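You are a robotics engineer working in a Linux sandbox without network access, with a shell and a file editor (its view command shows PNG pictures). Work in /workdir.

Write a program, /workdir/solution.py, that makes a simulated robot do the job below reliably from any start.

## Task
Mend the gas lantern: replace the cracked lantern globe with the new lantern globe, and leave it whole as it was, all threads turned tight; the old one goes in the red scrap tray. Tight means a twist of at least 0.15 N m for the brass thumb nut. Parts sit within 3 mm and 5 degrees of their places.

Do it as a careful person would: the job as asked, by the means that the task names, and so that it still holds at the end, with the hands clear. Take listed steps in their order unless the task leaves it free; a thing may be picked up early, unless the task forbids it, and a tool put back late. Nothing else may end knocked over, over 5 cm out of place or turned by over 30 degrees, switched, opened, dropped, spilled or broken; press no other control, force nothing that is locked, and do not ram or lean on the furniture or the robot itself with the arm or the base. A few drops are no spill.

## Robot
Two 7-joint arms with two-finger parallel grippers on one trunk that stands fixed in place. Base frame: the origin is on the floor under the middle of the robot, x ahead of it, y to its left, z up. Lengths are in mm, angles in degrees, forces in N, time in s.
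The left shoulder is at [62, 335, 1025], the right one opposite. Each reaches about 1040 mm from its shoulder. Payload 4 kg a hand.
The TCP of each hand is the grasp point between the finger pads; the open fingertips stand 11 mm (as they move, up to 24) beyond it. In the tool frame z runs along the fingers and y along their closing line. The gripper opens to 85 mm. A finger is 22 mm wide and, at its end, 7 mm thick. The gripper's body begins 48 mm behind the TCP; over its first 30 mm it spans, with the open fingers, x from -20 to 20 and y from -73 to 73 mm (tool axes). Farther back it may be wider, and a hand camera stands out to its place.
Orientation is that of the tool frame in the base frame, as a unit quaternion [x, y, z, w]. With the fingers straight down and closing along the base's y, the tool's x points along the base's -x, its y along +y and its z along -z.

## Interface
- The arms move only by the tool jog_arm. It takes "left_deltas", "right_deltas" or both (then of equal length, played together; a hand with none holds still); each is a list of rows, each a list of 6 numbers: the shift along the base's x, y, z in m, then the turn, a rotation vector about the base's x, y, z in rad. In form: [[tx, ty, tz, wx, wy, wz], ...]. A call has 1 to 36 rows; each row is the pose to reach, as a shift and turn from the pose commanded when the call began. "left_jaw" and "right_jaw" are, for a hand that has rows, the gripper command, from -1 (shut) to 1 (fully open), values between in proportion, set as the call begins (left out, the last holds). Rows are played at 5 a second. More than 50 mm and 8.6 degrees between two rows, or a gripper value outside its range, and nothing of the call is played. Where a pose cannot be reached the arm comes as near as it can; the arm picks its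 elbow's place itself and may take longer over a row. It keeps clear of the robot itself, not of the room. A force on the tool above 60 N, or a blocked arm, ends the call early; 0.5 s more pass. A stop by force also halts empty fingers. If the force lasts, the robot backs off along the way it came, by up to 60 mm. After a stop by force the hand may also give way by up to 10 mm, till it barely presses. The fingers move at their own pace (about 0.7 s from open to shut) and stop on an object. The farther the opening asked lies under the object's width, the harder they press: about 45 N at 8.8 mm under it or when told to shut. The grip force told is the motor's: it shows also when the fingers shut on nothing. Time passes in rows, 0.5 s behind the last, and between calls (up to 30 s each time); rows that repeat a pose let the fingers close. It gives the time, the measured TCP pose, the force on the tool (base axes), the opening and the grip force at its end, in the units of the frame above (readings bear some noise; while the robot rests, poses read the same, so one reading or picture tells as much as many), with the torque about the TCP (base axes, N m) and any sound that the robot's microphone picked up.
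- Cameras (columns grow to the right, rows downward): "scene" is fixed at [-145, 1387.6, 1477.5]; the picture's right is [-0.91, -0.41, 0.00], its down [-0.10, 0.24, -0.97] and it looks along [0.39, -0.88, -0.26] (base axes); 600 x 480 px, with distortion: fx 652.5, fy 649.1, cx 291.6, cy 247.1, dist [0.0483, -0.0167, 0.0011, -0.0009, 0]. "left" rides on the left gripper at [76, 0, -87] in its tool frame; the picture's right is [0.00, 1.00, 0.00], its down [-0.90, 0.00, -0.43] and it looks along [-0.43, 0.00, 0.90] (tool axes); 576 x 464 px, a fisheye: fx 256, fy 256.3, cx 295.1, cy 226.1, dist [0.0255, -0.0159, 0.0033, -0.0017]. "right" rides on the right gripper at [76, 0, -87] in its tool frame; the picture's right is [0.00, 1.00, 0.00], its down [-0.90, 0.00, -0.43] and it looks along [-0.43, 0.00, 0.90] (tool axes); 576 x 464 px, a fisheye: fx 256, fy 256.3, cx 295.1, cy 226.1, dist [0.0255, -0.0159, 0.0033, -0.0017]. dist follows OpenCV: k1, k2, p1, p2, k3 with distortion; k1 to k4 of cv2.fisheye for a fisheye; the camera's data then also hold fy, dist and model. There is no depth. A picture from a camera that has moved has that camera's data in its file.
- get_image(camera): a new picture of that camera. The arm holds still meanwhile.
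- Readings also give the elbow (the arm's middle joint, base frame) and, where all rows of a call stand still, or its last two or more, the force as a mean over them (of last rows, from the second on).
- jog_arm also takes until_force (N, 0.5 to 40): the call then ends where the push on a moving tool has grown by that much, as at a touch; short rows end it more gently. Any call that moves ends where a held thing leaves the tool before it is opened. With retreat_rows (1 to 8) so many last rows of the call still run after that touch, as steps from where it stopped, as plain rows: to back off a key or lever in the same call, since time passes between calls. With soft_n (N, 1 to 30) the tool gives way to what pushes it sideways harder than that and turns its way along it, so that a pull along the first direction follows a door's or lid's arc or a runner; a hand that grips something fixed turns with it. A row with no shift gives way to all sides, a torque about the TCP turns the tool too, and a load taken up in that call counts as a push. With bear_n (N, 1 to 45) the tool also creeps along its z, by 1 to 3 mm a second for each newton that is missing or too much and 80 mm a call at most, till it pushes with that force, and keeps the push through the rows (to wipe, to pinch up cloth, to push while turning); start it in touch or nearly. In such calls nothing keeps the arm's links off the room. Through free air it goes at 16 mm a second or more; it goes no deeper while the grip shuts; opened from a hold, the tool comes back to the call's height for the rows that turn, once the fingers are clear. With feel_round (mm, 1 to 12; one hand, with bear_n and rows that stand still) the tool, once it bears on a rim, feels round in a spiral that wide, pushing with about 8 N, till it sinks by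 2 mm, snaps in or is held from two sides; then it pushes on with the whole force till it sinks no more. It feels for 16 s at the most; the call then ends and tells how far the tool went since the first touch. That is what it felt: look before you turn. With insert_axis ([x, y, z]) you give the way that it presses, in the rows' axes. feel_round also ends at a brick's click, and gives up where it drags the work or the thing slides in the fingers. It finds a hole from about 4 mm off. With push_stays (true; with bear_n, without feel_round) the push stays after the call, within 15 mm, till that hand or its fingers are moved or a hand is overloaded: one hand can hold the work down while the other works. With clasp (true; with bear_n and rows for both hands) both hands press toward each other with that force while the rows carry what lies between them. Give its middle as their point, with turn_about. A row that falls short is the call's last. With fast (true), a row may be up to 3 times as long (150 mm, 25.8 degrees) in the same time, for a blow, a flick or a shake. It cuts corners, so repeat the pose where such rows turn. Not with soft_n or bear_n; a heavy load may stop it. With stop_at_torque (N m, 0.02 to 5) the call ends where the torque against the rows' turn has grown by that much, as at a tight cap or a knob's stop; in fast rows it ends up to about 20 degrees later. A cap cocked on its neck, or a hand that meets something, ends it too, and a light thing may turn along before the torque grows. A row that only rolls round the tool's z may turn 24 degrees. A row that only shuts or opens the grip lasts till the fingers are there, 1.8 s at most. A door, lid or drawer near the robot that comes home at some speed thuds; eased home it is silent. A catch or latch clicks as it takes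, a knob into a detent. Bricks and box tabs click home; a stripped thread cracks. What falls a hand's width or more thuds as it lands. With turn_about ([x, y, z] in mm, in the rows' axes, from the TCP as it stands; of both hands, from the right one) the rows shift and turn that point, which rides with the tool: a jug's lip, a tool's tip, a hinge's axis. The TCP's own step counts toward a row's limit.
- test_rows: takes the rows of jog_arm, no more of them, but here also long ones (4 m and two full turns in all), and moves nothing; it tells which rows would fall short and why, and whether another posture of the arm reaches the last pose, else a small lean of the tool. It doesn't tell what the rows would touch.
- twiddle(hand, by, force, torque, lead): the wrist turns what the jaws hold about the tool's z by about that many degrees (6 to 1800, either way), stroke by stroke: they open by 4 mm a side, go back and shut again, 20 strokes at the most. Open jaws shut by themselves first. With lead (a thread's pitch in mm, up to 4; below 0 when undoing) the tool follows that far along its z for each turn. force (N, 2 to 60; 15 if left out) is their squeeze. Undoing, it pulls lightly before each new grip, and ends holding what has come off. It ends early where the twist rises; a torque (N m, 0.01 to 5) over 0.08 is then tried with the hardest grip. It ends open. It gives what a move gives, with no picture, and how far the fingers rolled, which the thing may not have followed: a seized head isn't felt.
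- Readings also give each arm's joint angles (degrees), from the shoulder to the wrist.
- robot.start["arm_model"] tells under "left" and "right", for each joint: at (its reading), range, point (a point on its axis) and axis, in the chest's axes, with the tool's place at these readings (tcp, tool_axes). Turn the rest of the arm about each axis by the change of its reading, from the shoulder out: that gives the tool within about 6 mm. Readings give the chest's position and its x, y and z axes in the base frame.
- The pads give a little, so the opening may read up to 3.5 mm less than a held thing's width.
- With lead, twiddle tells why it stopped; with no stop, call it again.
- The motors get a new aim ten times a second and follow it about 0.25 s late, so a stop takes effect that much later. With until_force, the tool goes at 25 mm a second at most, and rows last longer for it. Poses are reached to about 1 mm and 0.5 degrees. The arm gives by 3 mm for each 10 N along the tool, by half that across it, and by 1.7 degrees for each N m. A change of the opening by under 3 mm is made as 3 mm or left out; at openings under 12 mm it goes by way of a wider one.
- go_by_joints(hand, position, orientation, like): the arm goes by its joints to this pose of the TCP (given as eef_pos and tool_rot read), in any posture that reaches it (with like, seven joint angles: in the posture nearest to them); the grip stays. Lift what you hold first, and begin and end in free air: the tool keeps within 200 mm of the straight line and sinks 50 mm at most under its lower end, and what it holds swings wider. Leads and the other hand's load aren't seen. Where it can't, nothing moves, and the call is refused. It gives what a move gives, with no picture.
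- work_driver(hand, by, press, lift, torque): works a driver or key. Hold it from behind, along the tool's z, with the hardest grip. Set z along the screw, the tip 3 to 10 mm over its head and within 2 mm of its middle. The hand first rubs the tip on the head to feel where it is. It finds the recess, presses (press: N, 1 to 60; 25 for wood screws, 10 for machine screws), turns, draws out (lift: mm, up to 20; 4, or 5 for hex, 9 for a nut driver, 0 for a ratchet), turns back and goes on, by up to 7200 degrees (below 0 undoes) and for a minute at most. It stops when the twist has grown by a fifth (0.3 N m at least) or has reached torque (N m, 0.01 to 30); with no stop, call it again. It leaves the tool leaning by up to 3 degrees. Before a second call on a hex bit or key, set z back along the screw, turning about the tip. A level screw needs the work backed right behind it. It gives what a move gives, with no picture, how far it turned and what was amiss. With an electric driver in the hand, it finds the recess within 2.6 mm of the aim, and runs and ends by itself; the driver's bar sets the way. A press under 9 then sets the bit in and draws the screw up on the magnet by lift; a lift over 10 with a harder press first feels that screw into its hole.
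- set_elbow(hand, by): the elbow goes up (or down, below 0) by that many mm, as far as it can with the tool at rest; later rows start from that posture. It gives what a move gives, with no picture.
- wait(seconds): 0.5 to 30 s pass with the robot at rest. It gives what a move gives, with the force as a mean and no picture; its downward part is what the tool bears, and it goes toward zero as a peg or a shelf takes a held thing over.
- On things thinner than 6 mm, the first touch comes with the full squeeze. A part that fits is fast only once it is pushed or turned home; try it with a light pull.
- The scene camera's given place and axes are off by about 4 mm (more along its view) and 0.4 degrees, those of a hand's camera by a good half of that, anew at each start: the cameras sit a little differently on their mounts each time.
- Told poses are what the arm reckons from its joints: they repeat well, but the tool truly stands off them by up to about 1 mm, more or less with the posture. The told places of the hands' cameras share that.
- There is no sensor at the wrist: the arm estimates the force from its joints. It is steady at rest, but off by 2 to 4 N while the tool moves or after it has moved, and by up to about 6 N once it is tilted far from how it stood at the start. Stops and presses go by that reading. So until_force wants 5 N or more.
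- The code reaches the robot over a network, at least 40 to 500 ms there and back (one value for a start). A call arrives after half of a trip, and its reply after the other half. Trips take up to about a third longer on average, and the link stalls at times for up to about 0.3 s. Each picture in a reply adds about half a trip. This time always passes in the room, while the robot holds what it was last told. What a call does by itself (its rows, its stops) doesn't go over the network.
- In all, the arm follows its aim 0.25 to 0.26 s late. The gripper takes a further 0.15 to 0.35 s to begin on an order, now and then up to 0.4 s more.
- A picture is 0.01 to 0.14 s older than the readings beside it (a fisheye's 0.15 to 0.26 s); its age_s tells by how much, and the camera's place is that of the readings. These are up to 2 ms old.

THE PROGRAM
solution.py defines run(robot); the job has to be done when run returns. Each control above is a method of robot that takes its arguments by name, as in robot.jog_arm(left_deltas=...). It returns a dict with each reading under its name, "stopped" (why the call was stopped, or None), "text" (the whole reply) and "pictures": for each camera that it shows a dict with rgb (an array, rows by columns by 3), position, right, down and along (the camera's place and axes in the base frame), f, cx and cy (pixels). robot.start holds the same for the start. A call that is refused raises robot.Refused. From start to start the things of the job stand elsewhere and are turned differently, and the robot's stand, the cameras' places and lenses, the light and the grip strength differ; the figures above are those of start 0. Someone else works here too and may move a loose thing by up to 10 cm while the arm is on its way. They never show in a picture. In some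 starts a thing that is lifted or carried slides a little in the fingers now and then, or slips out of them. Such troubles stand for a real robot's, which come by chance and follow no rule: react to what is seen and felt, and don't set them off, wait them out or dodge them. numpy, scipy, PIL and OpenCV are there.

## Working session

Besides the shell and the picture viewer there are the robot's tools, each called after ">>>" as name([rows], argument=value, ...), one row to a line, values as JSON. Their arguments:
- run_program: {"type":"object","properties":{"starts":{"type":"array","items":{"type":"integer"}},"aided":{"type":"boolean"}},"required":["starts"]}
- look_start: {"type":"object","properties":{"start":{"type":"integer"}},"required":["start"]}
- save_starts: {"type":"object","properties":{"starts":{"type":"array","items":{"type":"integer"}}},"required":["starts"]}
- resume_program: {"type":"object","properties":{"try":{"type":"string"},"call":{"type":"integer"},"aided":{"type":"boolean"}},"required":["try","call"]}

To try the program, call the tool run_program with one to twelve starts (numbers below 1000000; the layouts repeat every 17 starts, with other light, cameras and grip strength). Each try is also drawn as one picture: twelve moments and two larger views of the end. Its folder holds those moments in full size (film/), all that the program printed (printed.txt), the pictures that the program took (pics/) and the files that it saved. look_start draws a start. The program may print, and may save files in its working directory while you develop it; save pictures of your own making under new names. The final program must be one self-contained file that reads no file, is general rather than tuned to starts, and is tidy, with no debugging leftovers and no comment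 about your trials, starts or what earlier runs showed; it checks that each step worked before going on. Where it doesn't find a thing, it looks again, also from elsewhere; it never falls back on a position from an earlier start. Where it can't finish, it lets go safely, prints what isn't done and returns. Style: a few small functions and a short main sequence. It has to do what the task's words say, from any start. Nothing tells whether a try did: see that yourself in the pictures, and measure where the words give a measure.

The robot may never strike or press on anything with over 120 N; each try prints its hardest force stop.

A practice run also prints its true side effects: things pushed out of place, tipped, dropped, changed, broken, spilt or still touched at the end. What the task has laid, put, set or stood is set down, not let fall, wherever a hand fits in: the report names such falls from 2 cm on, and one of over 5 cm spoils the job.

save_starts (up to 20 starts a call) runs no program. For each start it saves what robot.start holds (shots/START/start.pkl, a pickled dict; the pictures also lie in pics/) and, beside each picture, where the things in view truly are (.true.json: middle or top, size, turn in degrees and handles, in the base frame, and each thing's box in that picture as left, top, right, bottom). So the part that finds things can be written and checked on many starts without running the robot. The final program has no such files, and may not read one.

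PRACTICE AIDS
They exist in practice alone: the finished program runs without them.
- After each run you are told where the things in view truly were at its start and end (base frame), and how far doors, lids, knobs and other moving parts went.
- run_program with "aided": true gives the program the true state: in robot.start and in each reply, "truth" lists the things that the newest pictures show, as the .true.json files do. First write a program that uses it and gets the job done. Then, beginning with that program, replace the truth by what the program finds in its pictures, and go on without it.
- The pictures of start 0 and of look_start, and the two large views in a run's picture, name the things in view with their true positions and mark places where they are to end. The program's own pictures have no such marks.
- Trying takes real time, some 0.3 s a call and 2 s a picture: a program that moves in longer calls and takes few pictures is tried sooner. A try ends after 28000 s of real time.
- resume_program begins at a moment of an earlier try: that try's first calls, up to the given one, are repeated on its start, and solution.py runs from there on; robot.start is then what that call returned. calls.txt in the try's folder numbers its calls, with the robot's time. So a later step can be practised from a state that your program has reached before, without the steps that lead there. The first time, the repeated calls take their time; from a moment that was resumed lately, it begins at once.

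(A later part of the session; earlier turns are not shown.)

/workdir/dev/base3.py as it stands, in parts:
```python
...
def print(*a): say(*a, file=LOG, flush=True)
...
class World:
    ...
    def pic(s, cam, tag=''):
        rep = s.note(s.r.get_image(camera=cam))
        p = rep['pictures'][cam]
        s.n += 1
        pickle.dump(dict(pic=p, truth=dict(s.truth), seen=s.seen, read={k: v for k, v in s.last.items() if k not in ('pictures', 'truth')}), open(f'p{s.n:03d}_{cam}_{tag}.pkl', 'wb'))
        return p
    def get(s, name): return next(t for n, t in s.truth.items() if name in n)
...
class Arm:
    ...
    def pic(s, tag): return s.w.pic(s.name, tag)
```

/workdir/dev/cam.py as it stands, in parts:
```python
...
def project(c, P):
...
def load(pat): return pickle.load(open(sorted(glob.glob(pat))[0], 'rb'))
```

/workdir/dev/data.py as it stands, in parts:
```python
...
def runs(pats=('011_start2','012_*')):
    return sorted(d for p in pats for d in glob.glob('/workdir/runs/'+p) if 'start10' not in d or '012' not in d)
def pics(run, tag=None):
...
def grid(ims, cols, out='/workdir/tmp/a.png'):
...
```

View /workdir/tmp/a.png

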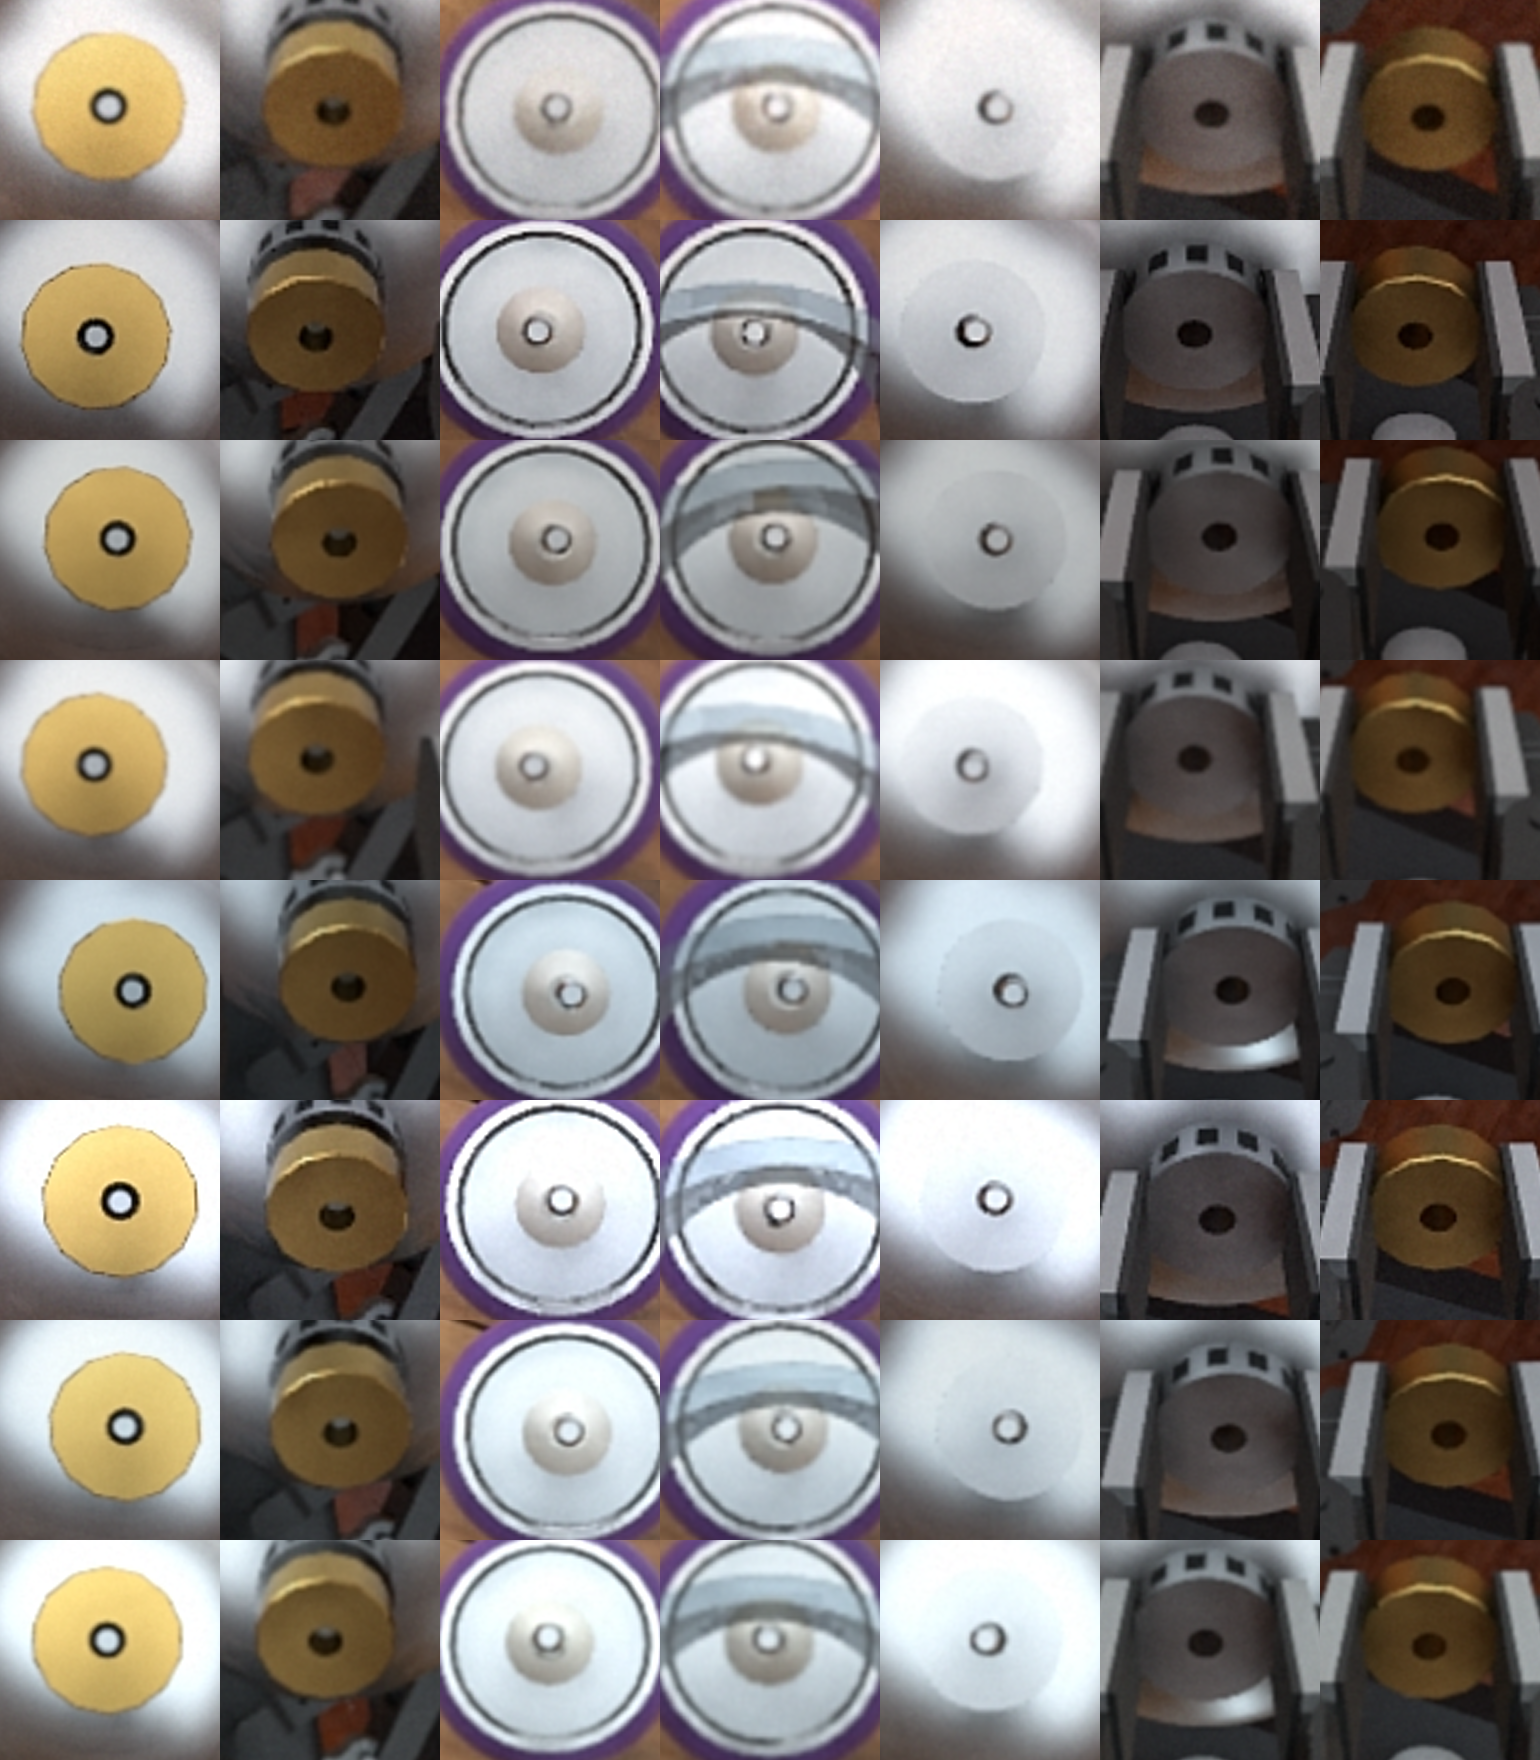

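```bash
cd /workdir/dev; cat >> data.py <<'E'
def patch(d,p,half=22,n=110):
    import cv2
    from cam import project
    uv=project(d['pic'],p); rng=np.linalg.norm(p-d['pic']['position']); s=half*256/rng
    M=np.array([[n/s,0,n-uv[0]*n/s],[0,n/s,n-uv[1]*n/s]])
    return cv2.warpAffine(d['pic']['rgb'],M,(2*n,2*n),flags=cv2.INTER_CUBIC)
def stage(P,part,tag,k=0):
    """pictures of a tag grouped by carry number 0..5"""
    out=[];n=-1
    for d in P:
        if d['tag']=='far': n+=1
        d['n']=n
    return [d for d in P if d['tag']==tag]
E
python3 - <<'E'
from data import *; from cam import *
ims=[]
for r in runs()[:7]:
    P=pics(r)
    far=[d for d in P if d['tag']=='far']; near=[d for d in P if d['tag']=='near']; aims=[d for d in P if d['tag']=='aim']
    g=[k for k,d in enumerate(P) if d['tag']=='bare'][0]
    gf,gn,gh=P[g+1],P[g+2],P[g+4]
    hf=[d for d in P[g:] if d['tag']=='far'][1]; hn=[d for d in P[g:] if d['tag']=='near'][1]
    ims+=[patch(far[-1],far[-1]['at']['nut'],50),patch(near[-1],near[-1]['at']['nut'],40),patch(hf,hf['at']['hood'],60),patch(hn,hn['at']['hood'],60),patch(gf,gf['at']['new'],60),patch(gn,gn['at']['new'],60),patch(gh,gh['at']['new'],50),patch(aims[0],aims[0]['at']['new'],50)]
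grid(ims,8)
E
```

```text
(no output)
```

View /workdir/tmp/a.png

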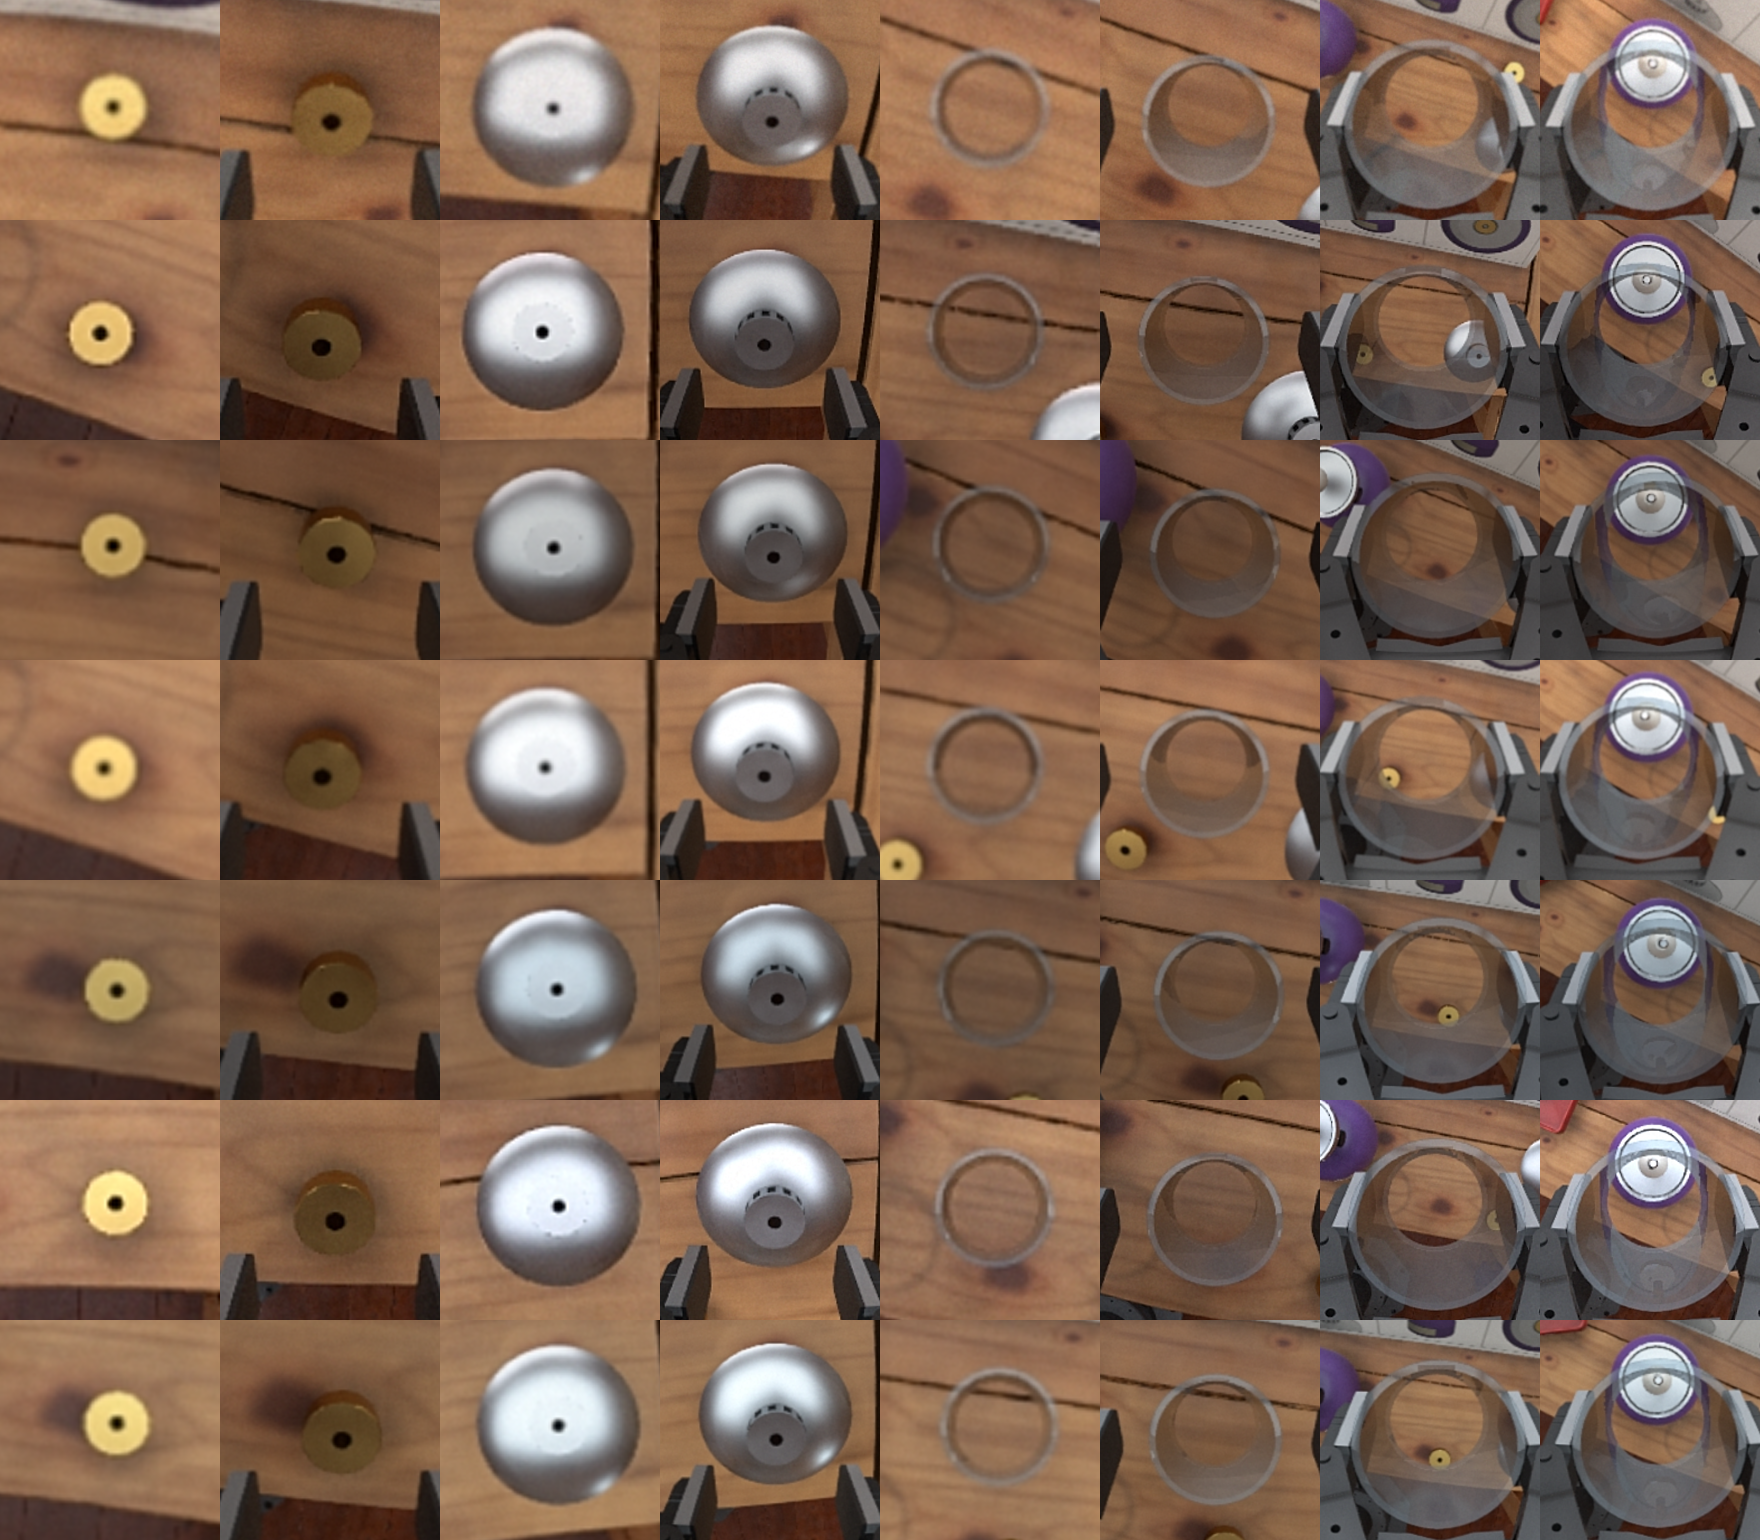

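```bash
cd /workdir/dev; cat > vis.py <<'E'
import numpy as np, cv2
from scipy.spatial.transform import Rotation as Rot

def pixels(pic, points):
    q = (points - pic['position']) @ np.array([pic['right'], pic['down'], pic['along']]).T
    r = np.hypot(q[..., 0], q[..., 1]) + 1e-9
    t = np.arctan2(r, q[..., 2])
    s = t * np.polyval([*pic['dist'][::-1], 1], t * t) / r
    return pic['cx'] + pic['f'] * s * q[..., 0] + 1j * (pic['cy'] + pic['fy'] * s * q[..., 1])

def sample(image, px):
    return cv2.remap(image, px.real.astype(np.float32), px.imag.astype(np.float32), cv2.INTER_LINEAR)

PAR = dict(blur=.7, eps=.012, norm=2.5, chroma=2., off=15)
def edges(pic):
    r, g, b = cv2.split(np.log(pic['rgb'].astype(np.float32) + PAR['off']))
    c = PAR['chroma']
    layers = cv2.GaussianBlur(np.dstack([(r + 2 * g + b) / 4, c * (b - r) / 2, c * (g - r)]), (0, 0), PAR['blur'])
    slope = (cv2.Scharr(layers, -1, 1, 0) + 1j * cv2.Scharr(layers, -1, 0, 1)) / 32
    field = (slope ** 2).sum(2)
    field /= cv2.GaussianBlur((abs(slope) ** 2).sum(2), (0, 0), PAR['norm']) + PAR['eps'] ** 2
    field /= np.sqrt(abs(field) + 1e-9)
    return np.dstack([field.real, field.imag]).astype(np.float32)

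def circle(z, r, n=32):
    a = np.linspace(0, 2 * np.pi, n + 1)
    return np.stack([r * np.cos(a), r * np.sin(a), np.full_like(a, z)], -1)

def scores(pic, field, lines, places):
    out = []
    for line in lines:
        parts = []
        for chunk in np.array_split(places, len(places) // 20000 + 1):
            px = pixels(pic, chunk[:, None] + line)
            along = np.gradient(px, axis=1)
            along = (along / (abs(along) + 1e-9)) ** 2
            f = sample(field, px)
            parts.append(-(f[..., 0] * along.real + f[..., 1] * along.imag).mean(1))
        out.append(np.concatenate(parts))
    return np.array(out)

def lattice(span, step):
    axes = [np.arange(-(s // step), s // step + 1) * step for s in span]
    return np.stack(np.meshgrid(*axes), -1).reshape(-1, 3)

def fit(pic, lines, guess, span, detail=False):
    field = edges(pic); span = np.array(span, float)
    step = np.linalg.norm(guess + lines[0][0] - pic['position']) / pic['f']
    for _ in range(3):
        places = guess + lattice(span, step)
        s = scores(pic, field, lines, places); total = s.mean(0)
        k = total.argmax(); guess = places[k]
        span, step = (span > 0) * step * 1.5, step / 3
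    return (guess, total[k], s[:, k]) if detail else (guess, total[k])
E
cat > t1.py <<'E'
from data import *; from vis import *
np.set_printoptions(suppress=True, precision=2, linewidth=200)
from scipy.optimize import least_squares
NUT=[circle(16,13.8),circle(16,3.4,16)]
CAL={}
for r in runs():
    P=pics(r,'cal'); A=[];b=[]
    for d in P:
        t=d['at']['nut']-[0,0,8]
        p,s,ss=fit(d['pic'],NUT,t,(8,8,0),True)
        e=d['rot'].inv().apply(p-t); v=d['rot'].inv().apply(t+[0,0,16]-d['pic']['position'])
        d['p']=p
        if 'start5' in r: print(d['name'],e,v,s,ss)
    # bundle: camera shift and turn (tool frame), nut place before and after the hold
    late=np.array([np.linalg.norm((d['tcp']-d['at']['nut'])[:2])<20 for d in P])
    def moved(d,x):
        c=dict(d['pic']); R=Rot.from_rotvec(d['rot'].apply(x[3:6]),degrees=True)
        c['position']=c['position']+d['rot'].apply(x[:3])
        for k in('right','down','along'): c[k]=R.apply(c[k])
        return c
    def res(x):
        o=[]
        for d,l in zip(P,late):
            X=np.r_[x[6+2*l:8+2*l],1074]
            e=pixels(moved(d,x),X)-pixels(d['pic'],d['p']+[0,0,16]); o+=[e.real/.6,e.imag/.6]
        return np.r_[o,x[:3]/2.5,x[3:6]/.25]
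    a=P[0]['at']['nut'][:2]; x=least_squares(res,np.r_[np.zeros(6),a,a]).x
    print(r[-12:],x[:6],x[6:8]-a,x[8:]-P[-1]['at']['nut'][:2],'rms px',np.sqrt(np.mean(res(x)[:-6]**2))*.6)
    CAL[r]=x[:6]
pickle.dump(CAL,open('cal.pkl','wb'))
E
time python3 t1.py; grep -h touch ../runs/012*/log.txt | cut -c1-60
```

```text
s/011_start2 [-2.03  0.5   2.7   0.02  0.09  0.01] [-0.95 -0.97] [-0.73 -0.81] rms px 0.2970986407755822
/012_start11 [ 2.19  2.02  0.13 -0.16 -0.05 -0.03] [0.59 1.37] [0.34 0.31] rms px 0.4814921941212517
/012_start12 [-2.39 -2.8  -1.6  -0.07  0.01 -0.01] [-0.55  0.88] [-1.03  1.12] rms px 0.37963598831296963
012_start5/p004cal [ 1.22 -3.1   0.01] [ -0.45  -0.32 194.2 ] 1.2561446467787765 [1.39 1.12]
012_start5/p005cal [ 1.31 -4.18 -0.02] [  0.97  -0.12 118.4 ] 1.2635473535173274 [1.32 1.2 ]
012_start5/p006cal [ 0.97 -3.04 -0.01] [  0.73   0.35 118.8 ] 1.260635057696203 [1.29 1.23]
012_start5/p007cal [ 1.86 -2.45  0.  ] [ -0.9   -0.59 118.6 ] 1.2585193766345004 [1.28 1.24]
012_start5/p008cal [ 4.05 -4.34  0.03] [-73.23  -1.72 119.06] 1.1150249973026085 [1.2  1.03]
012_start5/p009cal [ 2.94 -3.9   0.02] [-78.45  -1.76 119.45] 1.1860479952611402 [1.32 1.05]
012_start5/p010cal [ 2.77 -2.65 -0.01] [-77.19   2.95 118.93] 1.121030947740146 [1.04 1.2 ]
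012_start5/p011cal [ 3.43 -2.91  0.  ] [-72.25   1.75 119.3 ] 1.1142851429337735 [1.21 1.02]
s/012_start5 [-1.74  3.3  -1.94 -0.05 -0.1   0.07] [-0.67 -0.7 ] [-0.7  -0.22] rms px 0.191453569475264
s/012_start6 [ 1.03 -2.32 -0.24  0.06  0.09  0.03] [ 1.65 -1.28] [ 1.29 -1.45] rms px 0.3143043073767724
s/012_start7 [-1.03 -0.87  3.27  0.03  0.25 -0.15] [ 1.22 -0.52] [ 0.13 -0.89] rms px 0.35568886623559465
s/012_start8 [-0.64 -1.47  1.9   0.05  0.03  0.14] [ 0.36 -1.05] [ 0.17 -0.72] rms px 0.33139326172432454
s/012_start9 [-2.05  1.19  0.96 -0.04 -0.05  0.03] [ 0.06 -0.86] [ 0.09 -0.38] rms px 0.08085228272664736
touch  36.2 r [ 555.   -50.4 1098.4] [-0.7 -0.4  8.4] h 30.1
touch  34.2 r [ 505.1  -50.6 1098.1] [-0.1  0.   8.1] h 32.9
touch  37.1 r [ 504.8  -50.  1097.6] [-0.1 -0.2  7.6] h 32.8
touch  42.3 r [ 554.5  -50.3 1097.8] [-1.2  0.3  7.8] h 30.1
touch  41.0 r [ 554.9 -100.  1099. ] [-1.2 -0.2  9. ] h 25.7
touch  34.1 r [ 605.4 -100.2 1099.1] [ 0.  -0.8  9.1] h 23.4
touch  34.9 r [ 604.5 -100.2 1098.6] [-0.1  0.   8.6] h 23.5
touch  36.1 r [ 554.4  -99.9 1098.1] [-0.7  0.8  8.1] h 25.2
real	0m3.311s
user	0m2.435s
sys	0m0.342s
```

```bash
cd /workdir/dev; cat >> data.py <<'E'
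def label(run):
    """all pictures of a run, camera corrected, each marked with the part that is being handled"""
    P=pics(run); cal=pickle.load(open('/workdir/dev/cal.pkl','rb')).get(run)
    part='nut'; order=['nut','hood','cracked','new','hood','nut']; k=0 if '012' in run else 0
    for d in P:
        if cal is not None:
            c=d['pic']; R=Rot.from_rotvec(d['rot'].apply(cal[3:6]),degrees=True)
            c['position']=c['position']+d['rot'].apply(cal[:3])
            for n in('right','down','along'): c[n]=R.apply(c[n])
        d['part']=order[min(k,5)]; d['k']=k
        if d['tag'] in('put','seated'): k+=1
        d['base']={n:p-[0,0,dict(nut=8,hood=12,new=34,cracked=34,gas=104.5,tray=12)[n]] for n,p in d['at'].items()}
    return P
E
cat > t2.py <<'E'
from data import *; from vis import *
import matplotlib; matplotlib.use('Agg'); import matplotlib.pyplot as plt
M={}
def scan(key,d,p,zs,rs):
    f=edges(d['pic']); m=np.array([scores(d['pic'],f,[circle(0,r)],p+np.c_[0*zs,0*zs,zs])[0] for r in rs]).T
    M.setdefault(key,[zs,rs,[]])[2].append(m)
for r in runs(('012_*',))[:5]:
    for d in label(r):
        n=d['part']; t=d['tag']
        if n=='nut' and t in('near','grip','held','aim','far','put'):
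            p,s=fit(d['pic'],[circle(16,13.8),circle(16,3.4,16)],d['base'][n],(4,4,0)); scan('nut',d,p,np.arange(-4,20,.5),np.arange(1,18,.25))
        if n=='hood' and t in('near','grip','held','aim','far','put'):
            p,s=fit(d['pic'],[circle(24,15),circle(24,3.4,16)],d['base'][n],(4,4,0)); scan('hood',d,p,np.arange(-4,28,.5),np.arange(1,48,.25))
        if n in('new','cracked') and t in('near','grip','held','aim','far'):
            p,s=fit(d['pic'],[circle(68,29),circle(0,26.5)],d['base'][n],(4,4,0)); scan(n,d,p,np.arange(-6,75,1.),np.arange(20,38,.25))
        if t=='bare' or (n=='new' and t in('far',)) or (n=='cracked' and t=='tray'):
            scan('gas',d,d['base']['gas'],np.arange(0,215,2.),np.arange(1,58,.5))
fig,ax=plt.subplots(1,5,figsize=(20,8))
for a,(k,(zs,rs,m)) in zip(ax,M.items()):
    a.pcolormesh(rs,zs,np.mean(m,0)); a.set_title(k); a.grid(alpha=.3)
plt.tight_layout(); plt.savefig('../tmp/a.png',dpi=80)
E
time python3 t2.py
```

```text
Traceback (most recent call last):
  File "/workdir/dev/t2.py", line 2, in <module>
    import matplotlib; matplotlib.use('Agg'); import matplotlib.pyplot as plt
    ^^^^^^^^^^^^^^^^^
ModuleNotFoundError: No module named 'matplotlib'

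real	0m0.310s
user	0m0.463s
sys	0m0.037s
```

View /workdir/tmp/a.png

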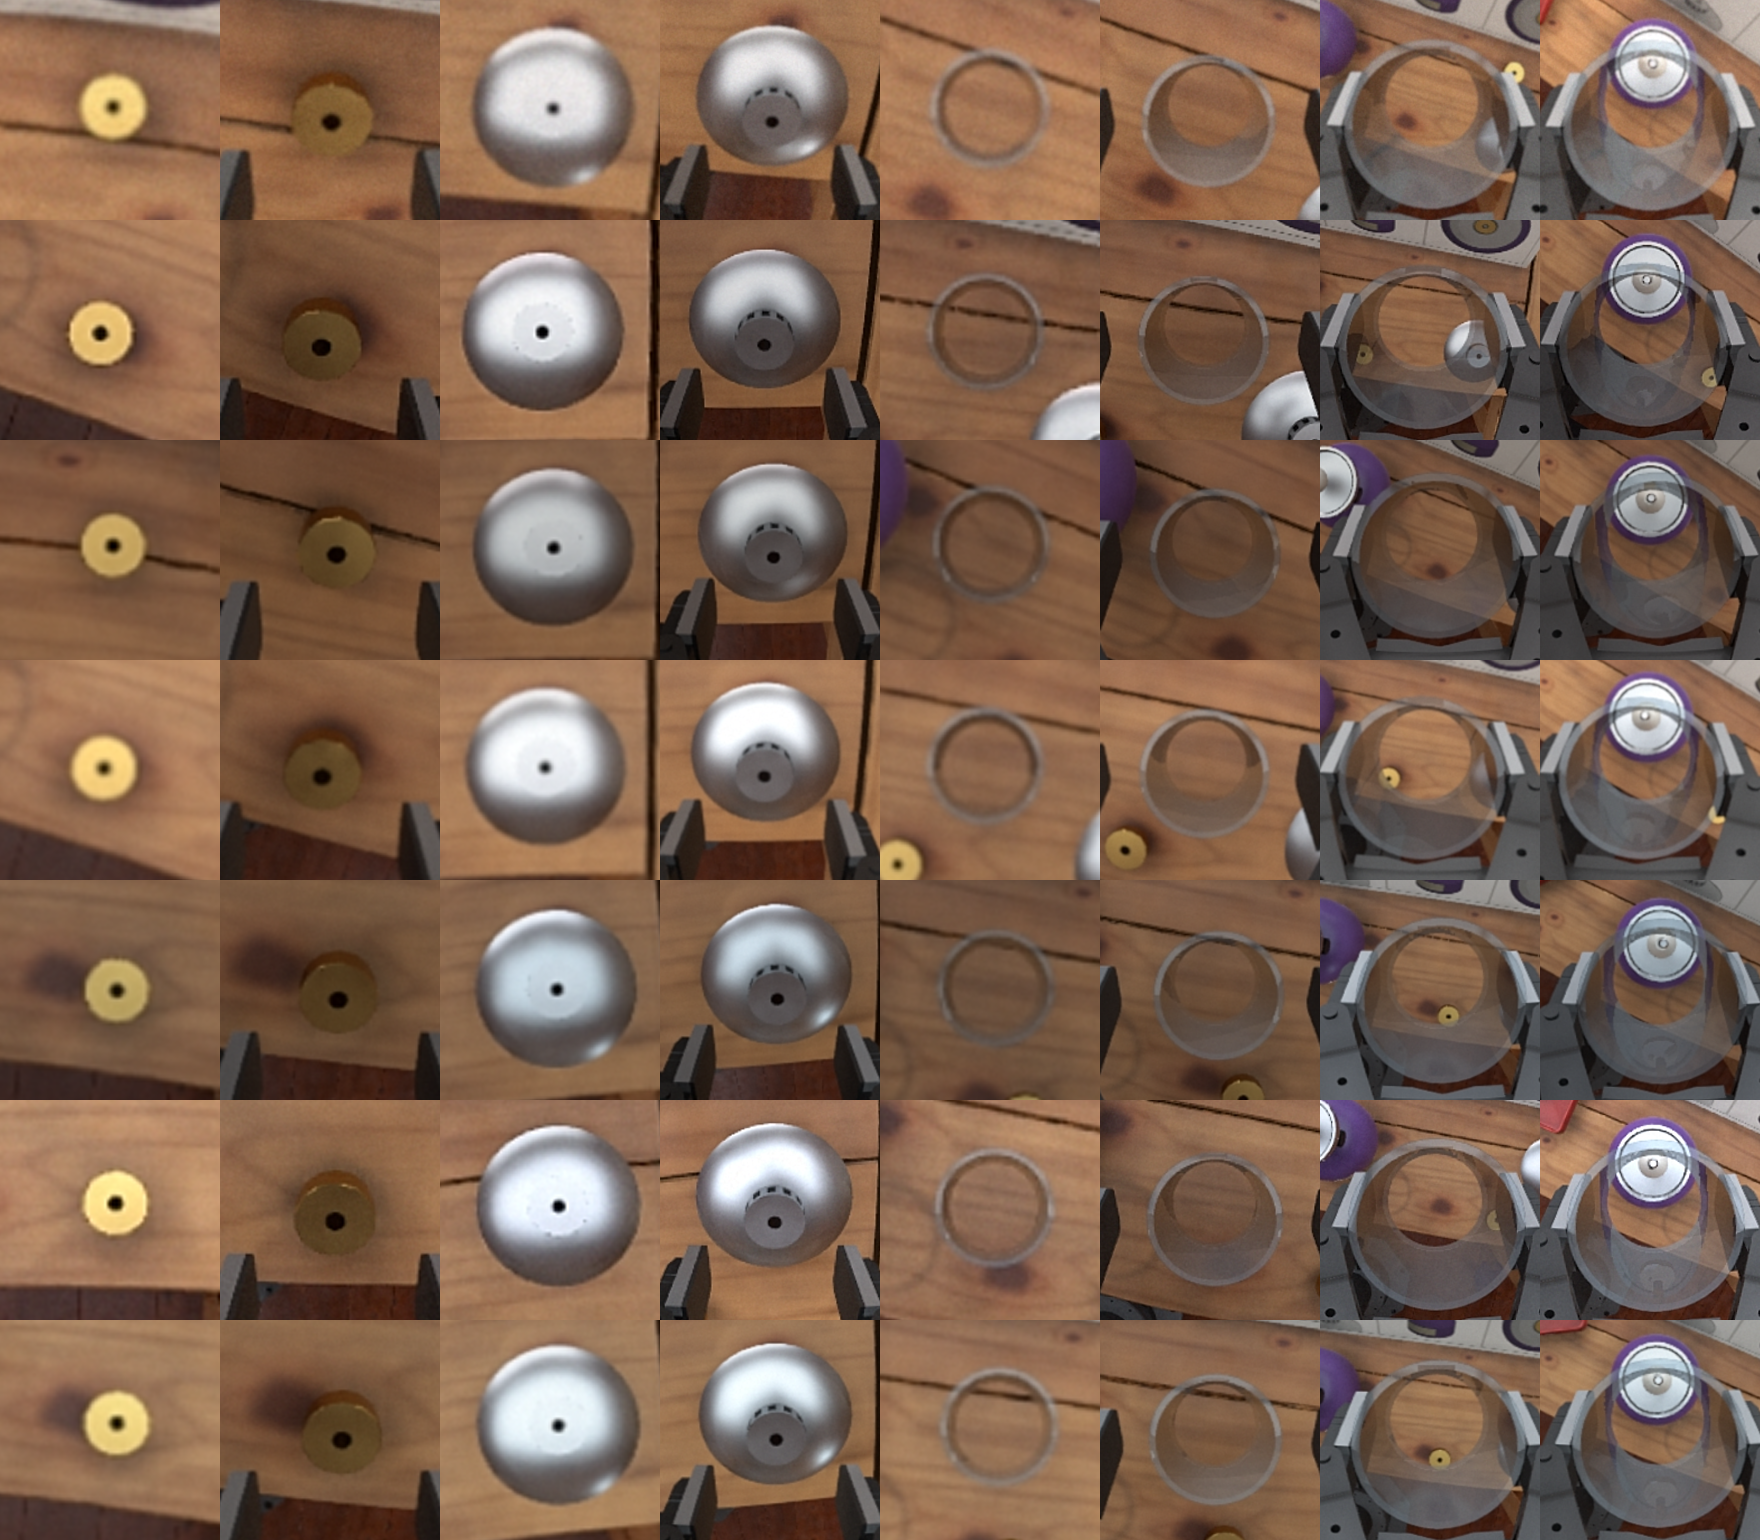

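```bash
cd /workdir/dev; sed -i '/matplotlib/d; /^fig,ax/,$d' t2.py; cat >> t2.py <<'E'
from scipy.ndimage import maximum_filter
for k,(zs,rs,m) in M.items():
    m=np.mean(m,0); pk=np.argwhere((m==maximum_filter(m,(9,5)))&(m>.25))
    print(k,[(float(zs[i]),float(rs[j]),round(float(m[i,j]),2)) for i,j in sorted(pk,key=lambda t:-m[t[0],t[1]])[:12]])
E
time python3 t2.py
```

```text
nut [(16.0, 3.25, 1.48), (16.0, 13.5, 1.16), (5.0, 14.25, 0.74), (11.5, 16.75, 0.59), (0.5, 3.5, 0.39), (-4.0, 15.5, 0.38), (-1.0, 2.5, 0.37), (7.5, 9.5, 0.36), (6.5, 3.5, 0.27), (5.5, 2.25, 0.26)]
hood [(24.0, 3.25, 1.28), (0.0, 44.5, 1.2), (24.0, 15.0, 0.84), (7.0, 39.0, 0.53), (-1.5, 36.5, 0.53), (20.0, 17.75, 0.5), (23.0, 23.5, 0.45), (16.0, 16.0, 0.44), (6.5, 16.75, 0.43), (14.5, 22.75, 0.41), (27.5, 26.5, 0.36), (5.0, 4.0, 0.35)]
cracked [(-4.0, 26.75, 1.46), (69.0, 28.75, 1.18), (69.0, 26.0, 0.97), (30.0, 37.75, 0.87), (46.0, 32.25, 0.85), (56.0, 31.0, 0.84), (54.0, 34.0, 0.69), (-1.0, 37.75, 0.59), (72.0, 31.75, 0.53)]
gas [(118.0, 34.0, 0.65), (38.0, 55.0, 0.57), (112.0, 31.5, 0.57), (0.0, 52.5, 0.55), (82.0, 47.0, 0.48), (70.0, 42.5, 0.47), (94.0, 45.0, 0.46), (96.0, 38.5, 0.46), (104.0, 43.5, 0.45), (44.0, 46.0, 0.44), (72.0, 16.5, 0.41), (88.0, 15.5, 0.41)]
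new [(68.0, 29.25, 1.17), (68.0, 26.0, 1.1), (-2.0, 26.5, 1.09), (58.0, 30.25, 0.82), (-6.0, 30.5, 0.67), (29.0, 28.75, 0.51), (24.0, 29.0, 0.51), (-6.0, 36.25, 0.5), (4.0, 35.25, 0.5), (43.0, 37.75, 0.28)]
real	0m10.888s
user	0m10.451s
sys	0m0.603s
```

```bash
cd /workdir/dev; cat > t3.py <<'E'
from data import *; from vis import *
np.set_printoptions(suppress=True, precision=2, linewidth=200)
prof={}
for r in runs():
    for d in label(r):
        t=d['tag']; n=d['part']
        st='bare' if t=='bare' else 'aim'+n if t=='aim' else 'seated'+n if t=='seated' else None
        if not st: continue
        p,s=fit(d['pic'],[circle(209,1.9,16),circle(209,3.3,16)],d['base']['gas'],(4,4,0))
        f=edges(d['pic']); rs=np.arange(1,5,.25); r2=np.arange(8,58,.25)
        a=[scores(d['pic'],f,[circle(209,x,16)],p[None])[0,0] for x in rs]
        z=118 if st in('bare','aimnew','seatednew','aimhood') else 176
        b=[scores(d['pic'],f,[circle(z,x)],p[None])[0,0] for x in r2]
        prof.setdefault(st,[]).append((a,b,p-d['base']['gas'],s))
for k,v in prof.items():
    print(k,'rod',np.mean([x[0] for x in v],0)); b=np.mean([x[1] for x in v],0)
    print('   rings',[(float(r2[i]),round(float(b[i]),2)) for i in range(1,len(b)-1) if b[i]>max(b[i-1],b[i+1],.5)])
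    print('   err',np.array([x[2][:2] for x in v]).round(1).tolist(),np.array([x[3] for x in v]))
E
time python3 t3.py
```

```text
bare rod [0.55 0.82 1.04 1.06 0.82 0.46 0.36 0.62 0.95 1.07 0.92 0.65 0.38 0.2  0.11 0.06]
   rings [(13.75, 1.16), (29.0, 1.18), (31.75, 1.0), (35.25, 1.47), (41.0, 1.18)]
   err [[-0.4, -2.2], [1.6, 1.0], [-0.8, 1.1], [-0.9, -0.7], [1.0, -1.3], [1.9, -0.6], [0.1, -2.0], [0.6, -0.7]] [0.97 1.13 1.01 0.94 0.83 1.13 1.03 0.97]
aimnew rod [0.71 0.91 1.02 1.   0.8  0.49 0.27 0.28 0.45 0.61 0.63 0.52 0.4  0.28 0.25 0.25]
   rings [(13.25, 0.92), (29.0, 0.93), (31.75, 0.7), (35.25, 1.31), (42.25, 0.99)]
   err [[1.4, -1.3], [0.9, 1.1], [-1.0, 1.1], [-0.2, -0.5], [1.9, -1.3], [1.9, -0.4], [1.4, -1.0], [1.1, -0.4]] [0.62 0.73 0.9  0.67 0.69 0.86 0.81 0.84]
seatednew rod [0.57 0.84 1.07 1.13 0.87 0.49 0.38 0.66 0.98 1.02 0.81 0.51 0.26 0.15 0.13 0.13]
   rings [(13.75, 1.38), (25.25, 1.33), (28.75, 0.98), (31.75, 0.97), (34.75, 0.77), (40.75, 1.16)]
   err [[-0.7, -1.4], [1.7, 1.0], [-0.6, 0.7], [-1.0, -1.0], [1.3, -1.4], [2.0, 0.1], [0.8, -1.3], [0.3, -1.6]] [0.85 1.03 1.07 0.97 0.94 1.09 1.05 1.05]
aimhood rod [0.55 0.84 1.08 1.16 0.96 0.58 0.37 0.58 0.92 1.04 0.88 0.59 0.33 0.18 0.13 0.1 ]
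   rings [(14.0, 1.3), (25.5, 1.19), (28.75, 0.86), (32.25, 0.83), (35.0, 0.7), (40.75, 1.11)]
   err [[0.1, -0.8], [1.7, 1.0], [-0.6, 0.6], [-0.8, -1.2], [1.6, -1.8], [1.9, 0.0], [1.3, -1.9], [0.5, -0.1]] [0.97 1.12 1.12 0.95 1.01 1.09 1.   1.16]
seatedhood rod [0.4  0.63 0.86 0.99 0.95 0.64 0.31 0.32 0.7  1.08 1.22 1.12 0.88 0.6  0.34 0.16]
   rings [(17.0, 0.67), (29.25, 0.61), (30.5, 0.6), (31.5, 0.61), (35.75, 0.73), (43.75, 1.3)]
   err [[-0.4, -1.1], [0.6, 1.2], [-0.3, 0.3], [-0.8, -0.8], [1.3, -1.2], [1.9, -0.9], [0.9, -1.6], [0.1, -0.7]] [0.92 1.2  1.09 0.99 0.87 1.2  1.17 1.08]
aimnut rod [0.4  0.63 0.86 1.   0.95 0.65 0.33 0.32 0.69 1.09 1.24 1.14 0.9  0.61 0.36 0.18]
   rings [(17.0, 0.64), (30.75, 0.64), (35.75, 0.74), (43.75, 1.25)]
   err [[-0.3, -2.2], [1.2, 1.5], [-0.9, 1.0], [-1.0, -0.7], [1.6, -1.2], [1.7, 0.7], [0.8, -1.9], [0.3, -0.6]] [0.96 1.01 1.17 1.03 0.96 1.23 1.12 1.13]
seatednut rod [0.31 0.53 0.8  1.04 1.19 1.16 0.99 0.87 0.94 1.17 1.33 1.3  1.1  0.83 0.55 0.35]
   rings [(18.25, 1.24), (31.0, 0.64), (35.75, 0.76), (43.75, 1.29)]
   err [[1.4, 0.5], [-0.6, -0.3], [-0.8, -0.9], [1.9, -1.2], [1.4, 0.3], [-0.1, -0.9], [0.1, -0.8]] [1.21 1.19 1.2  1.16 1.13 1.21 1.2 ]
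real	0m3.777s
user	0m3.638s
sys	0m0.245s
```

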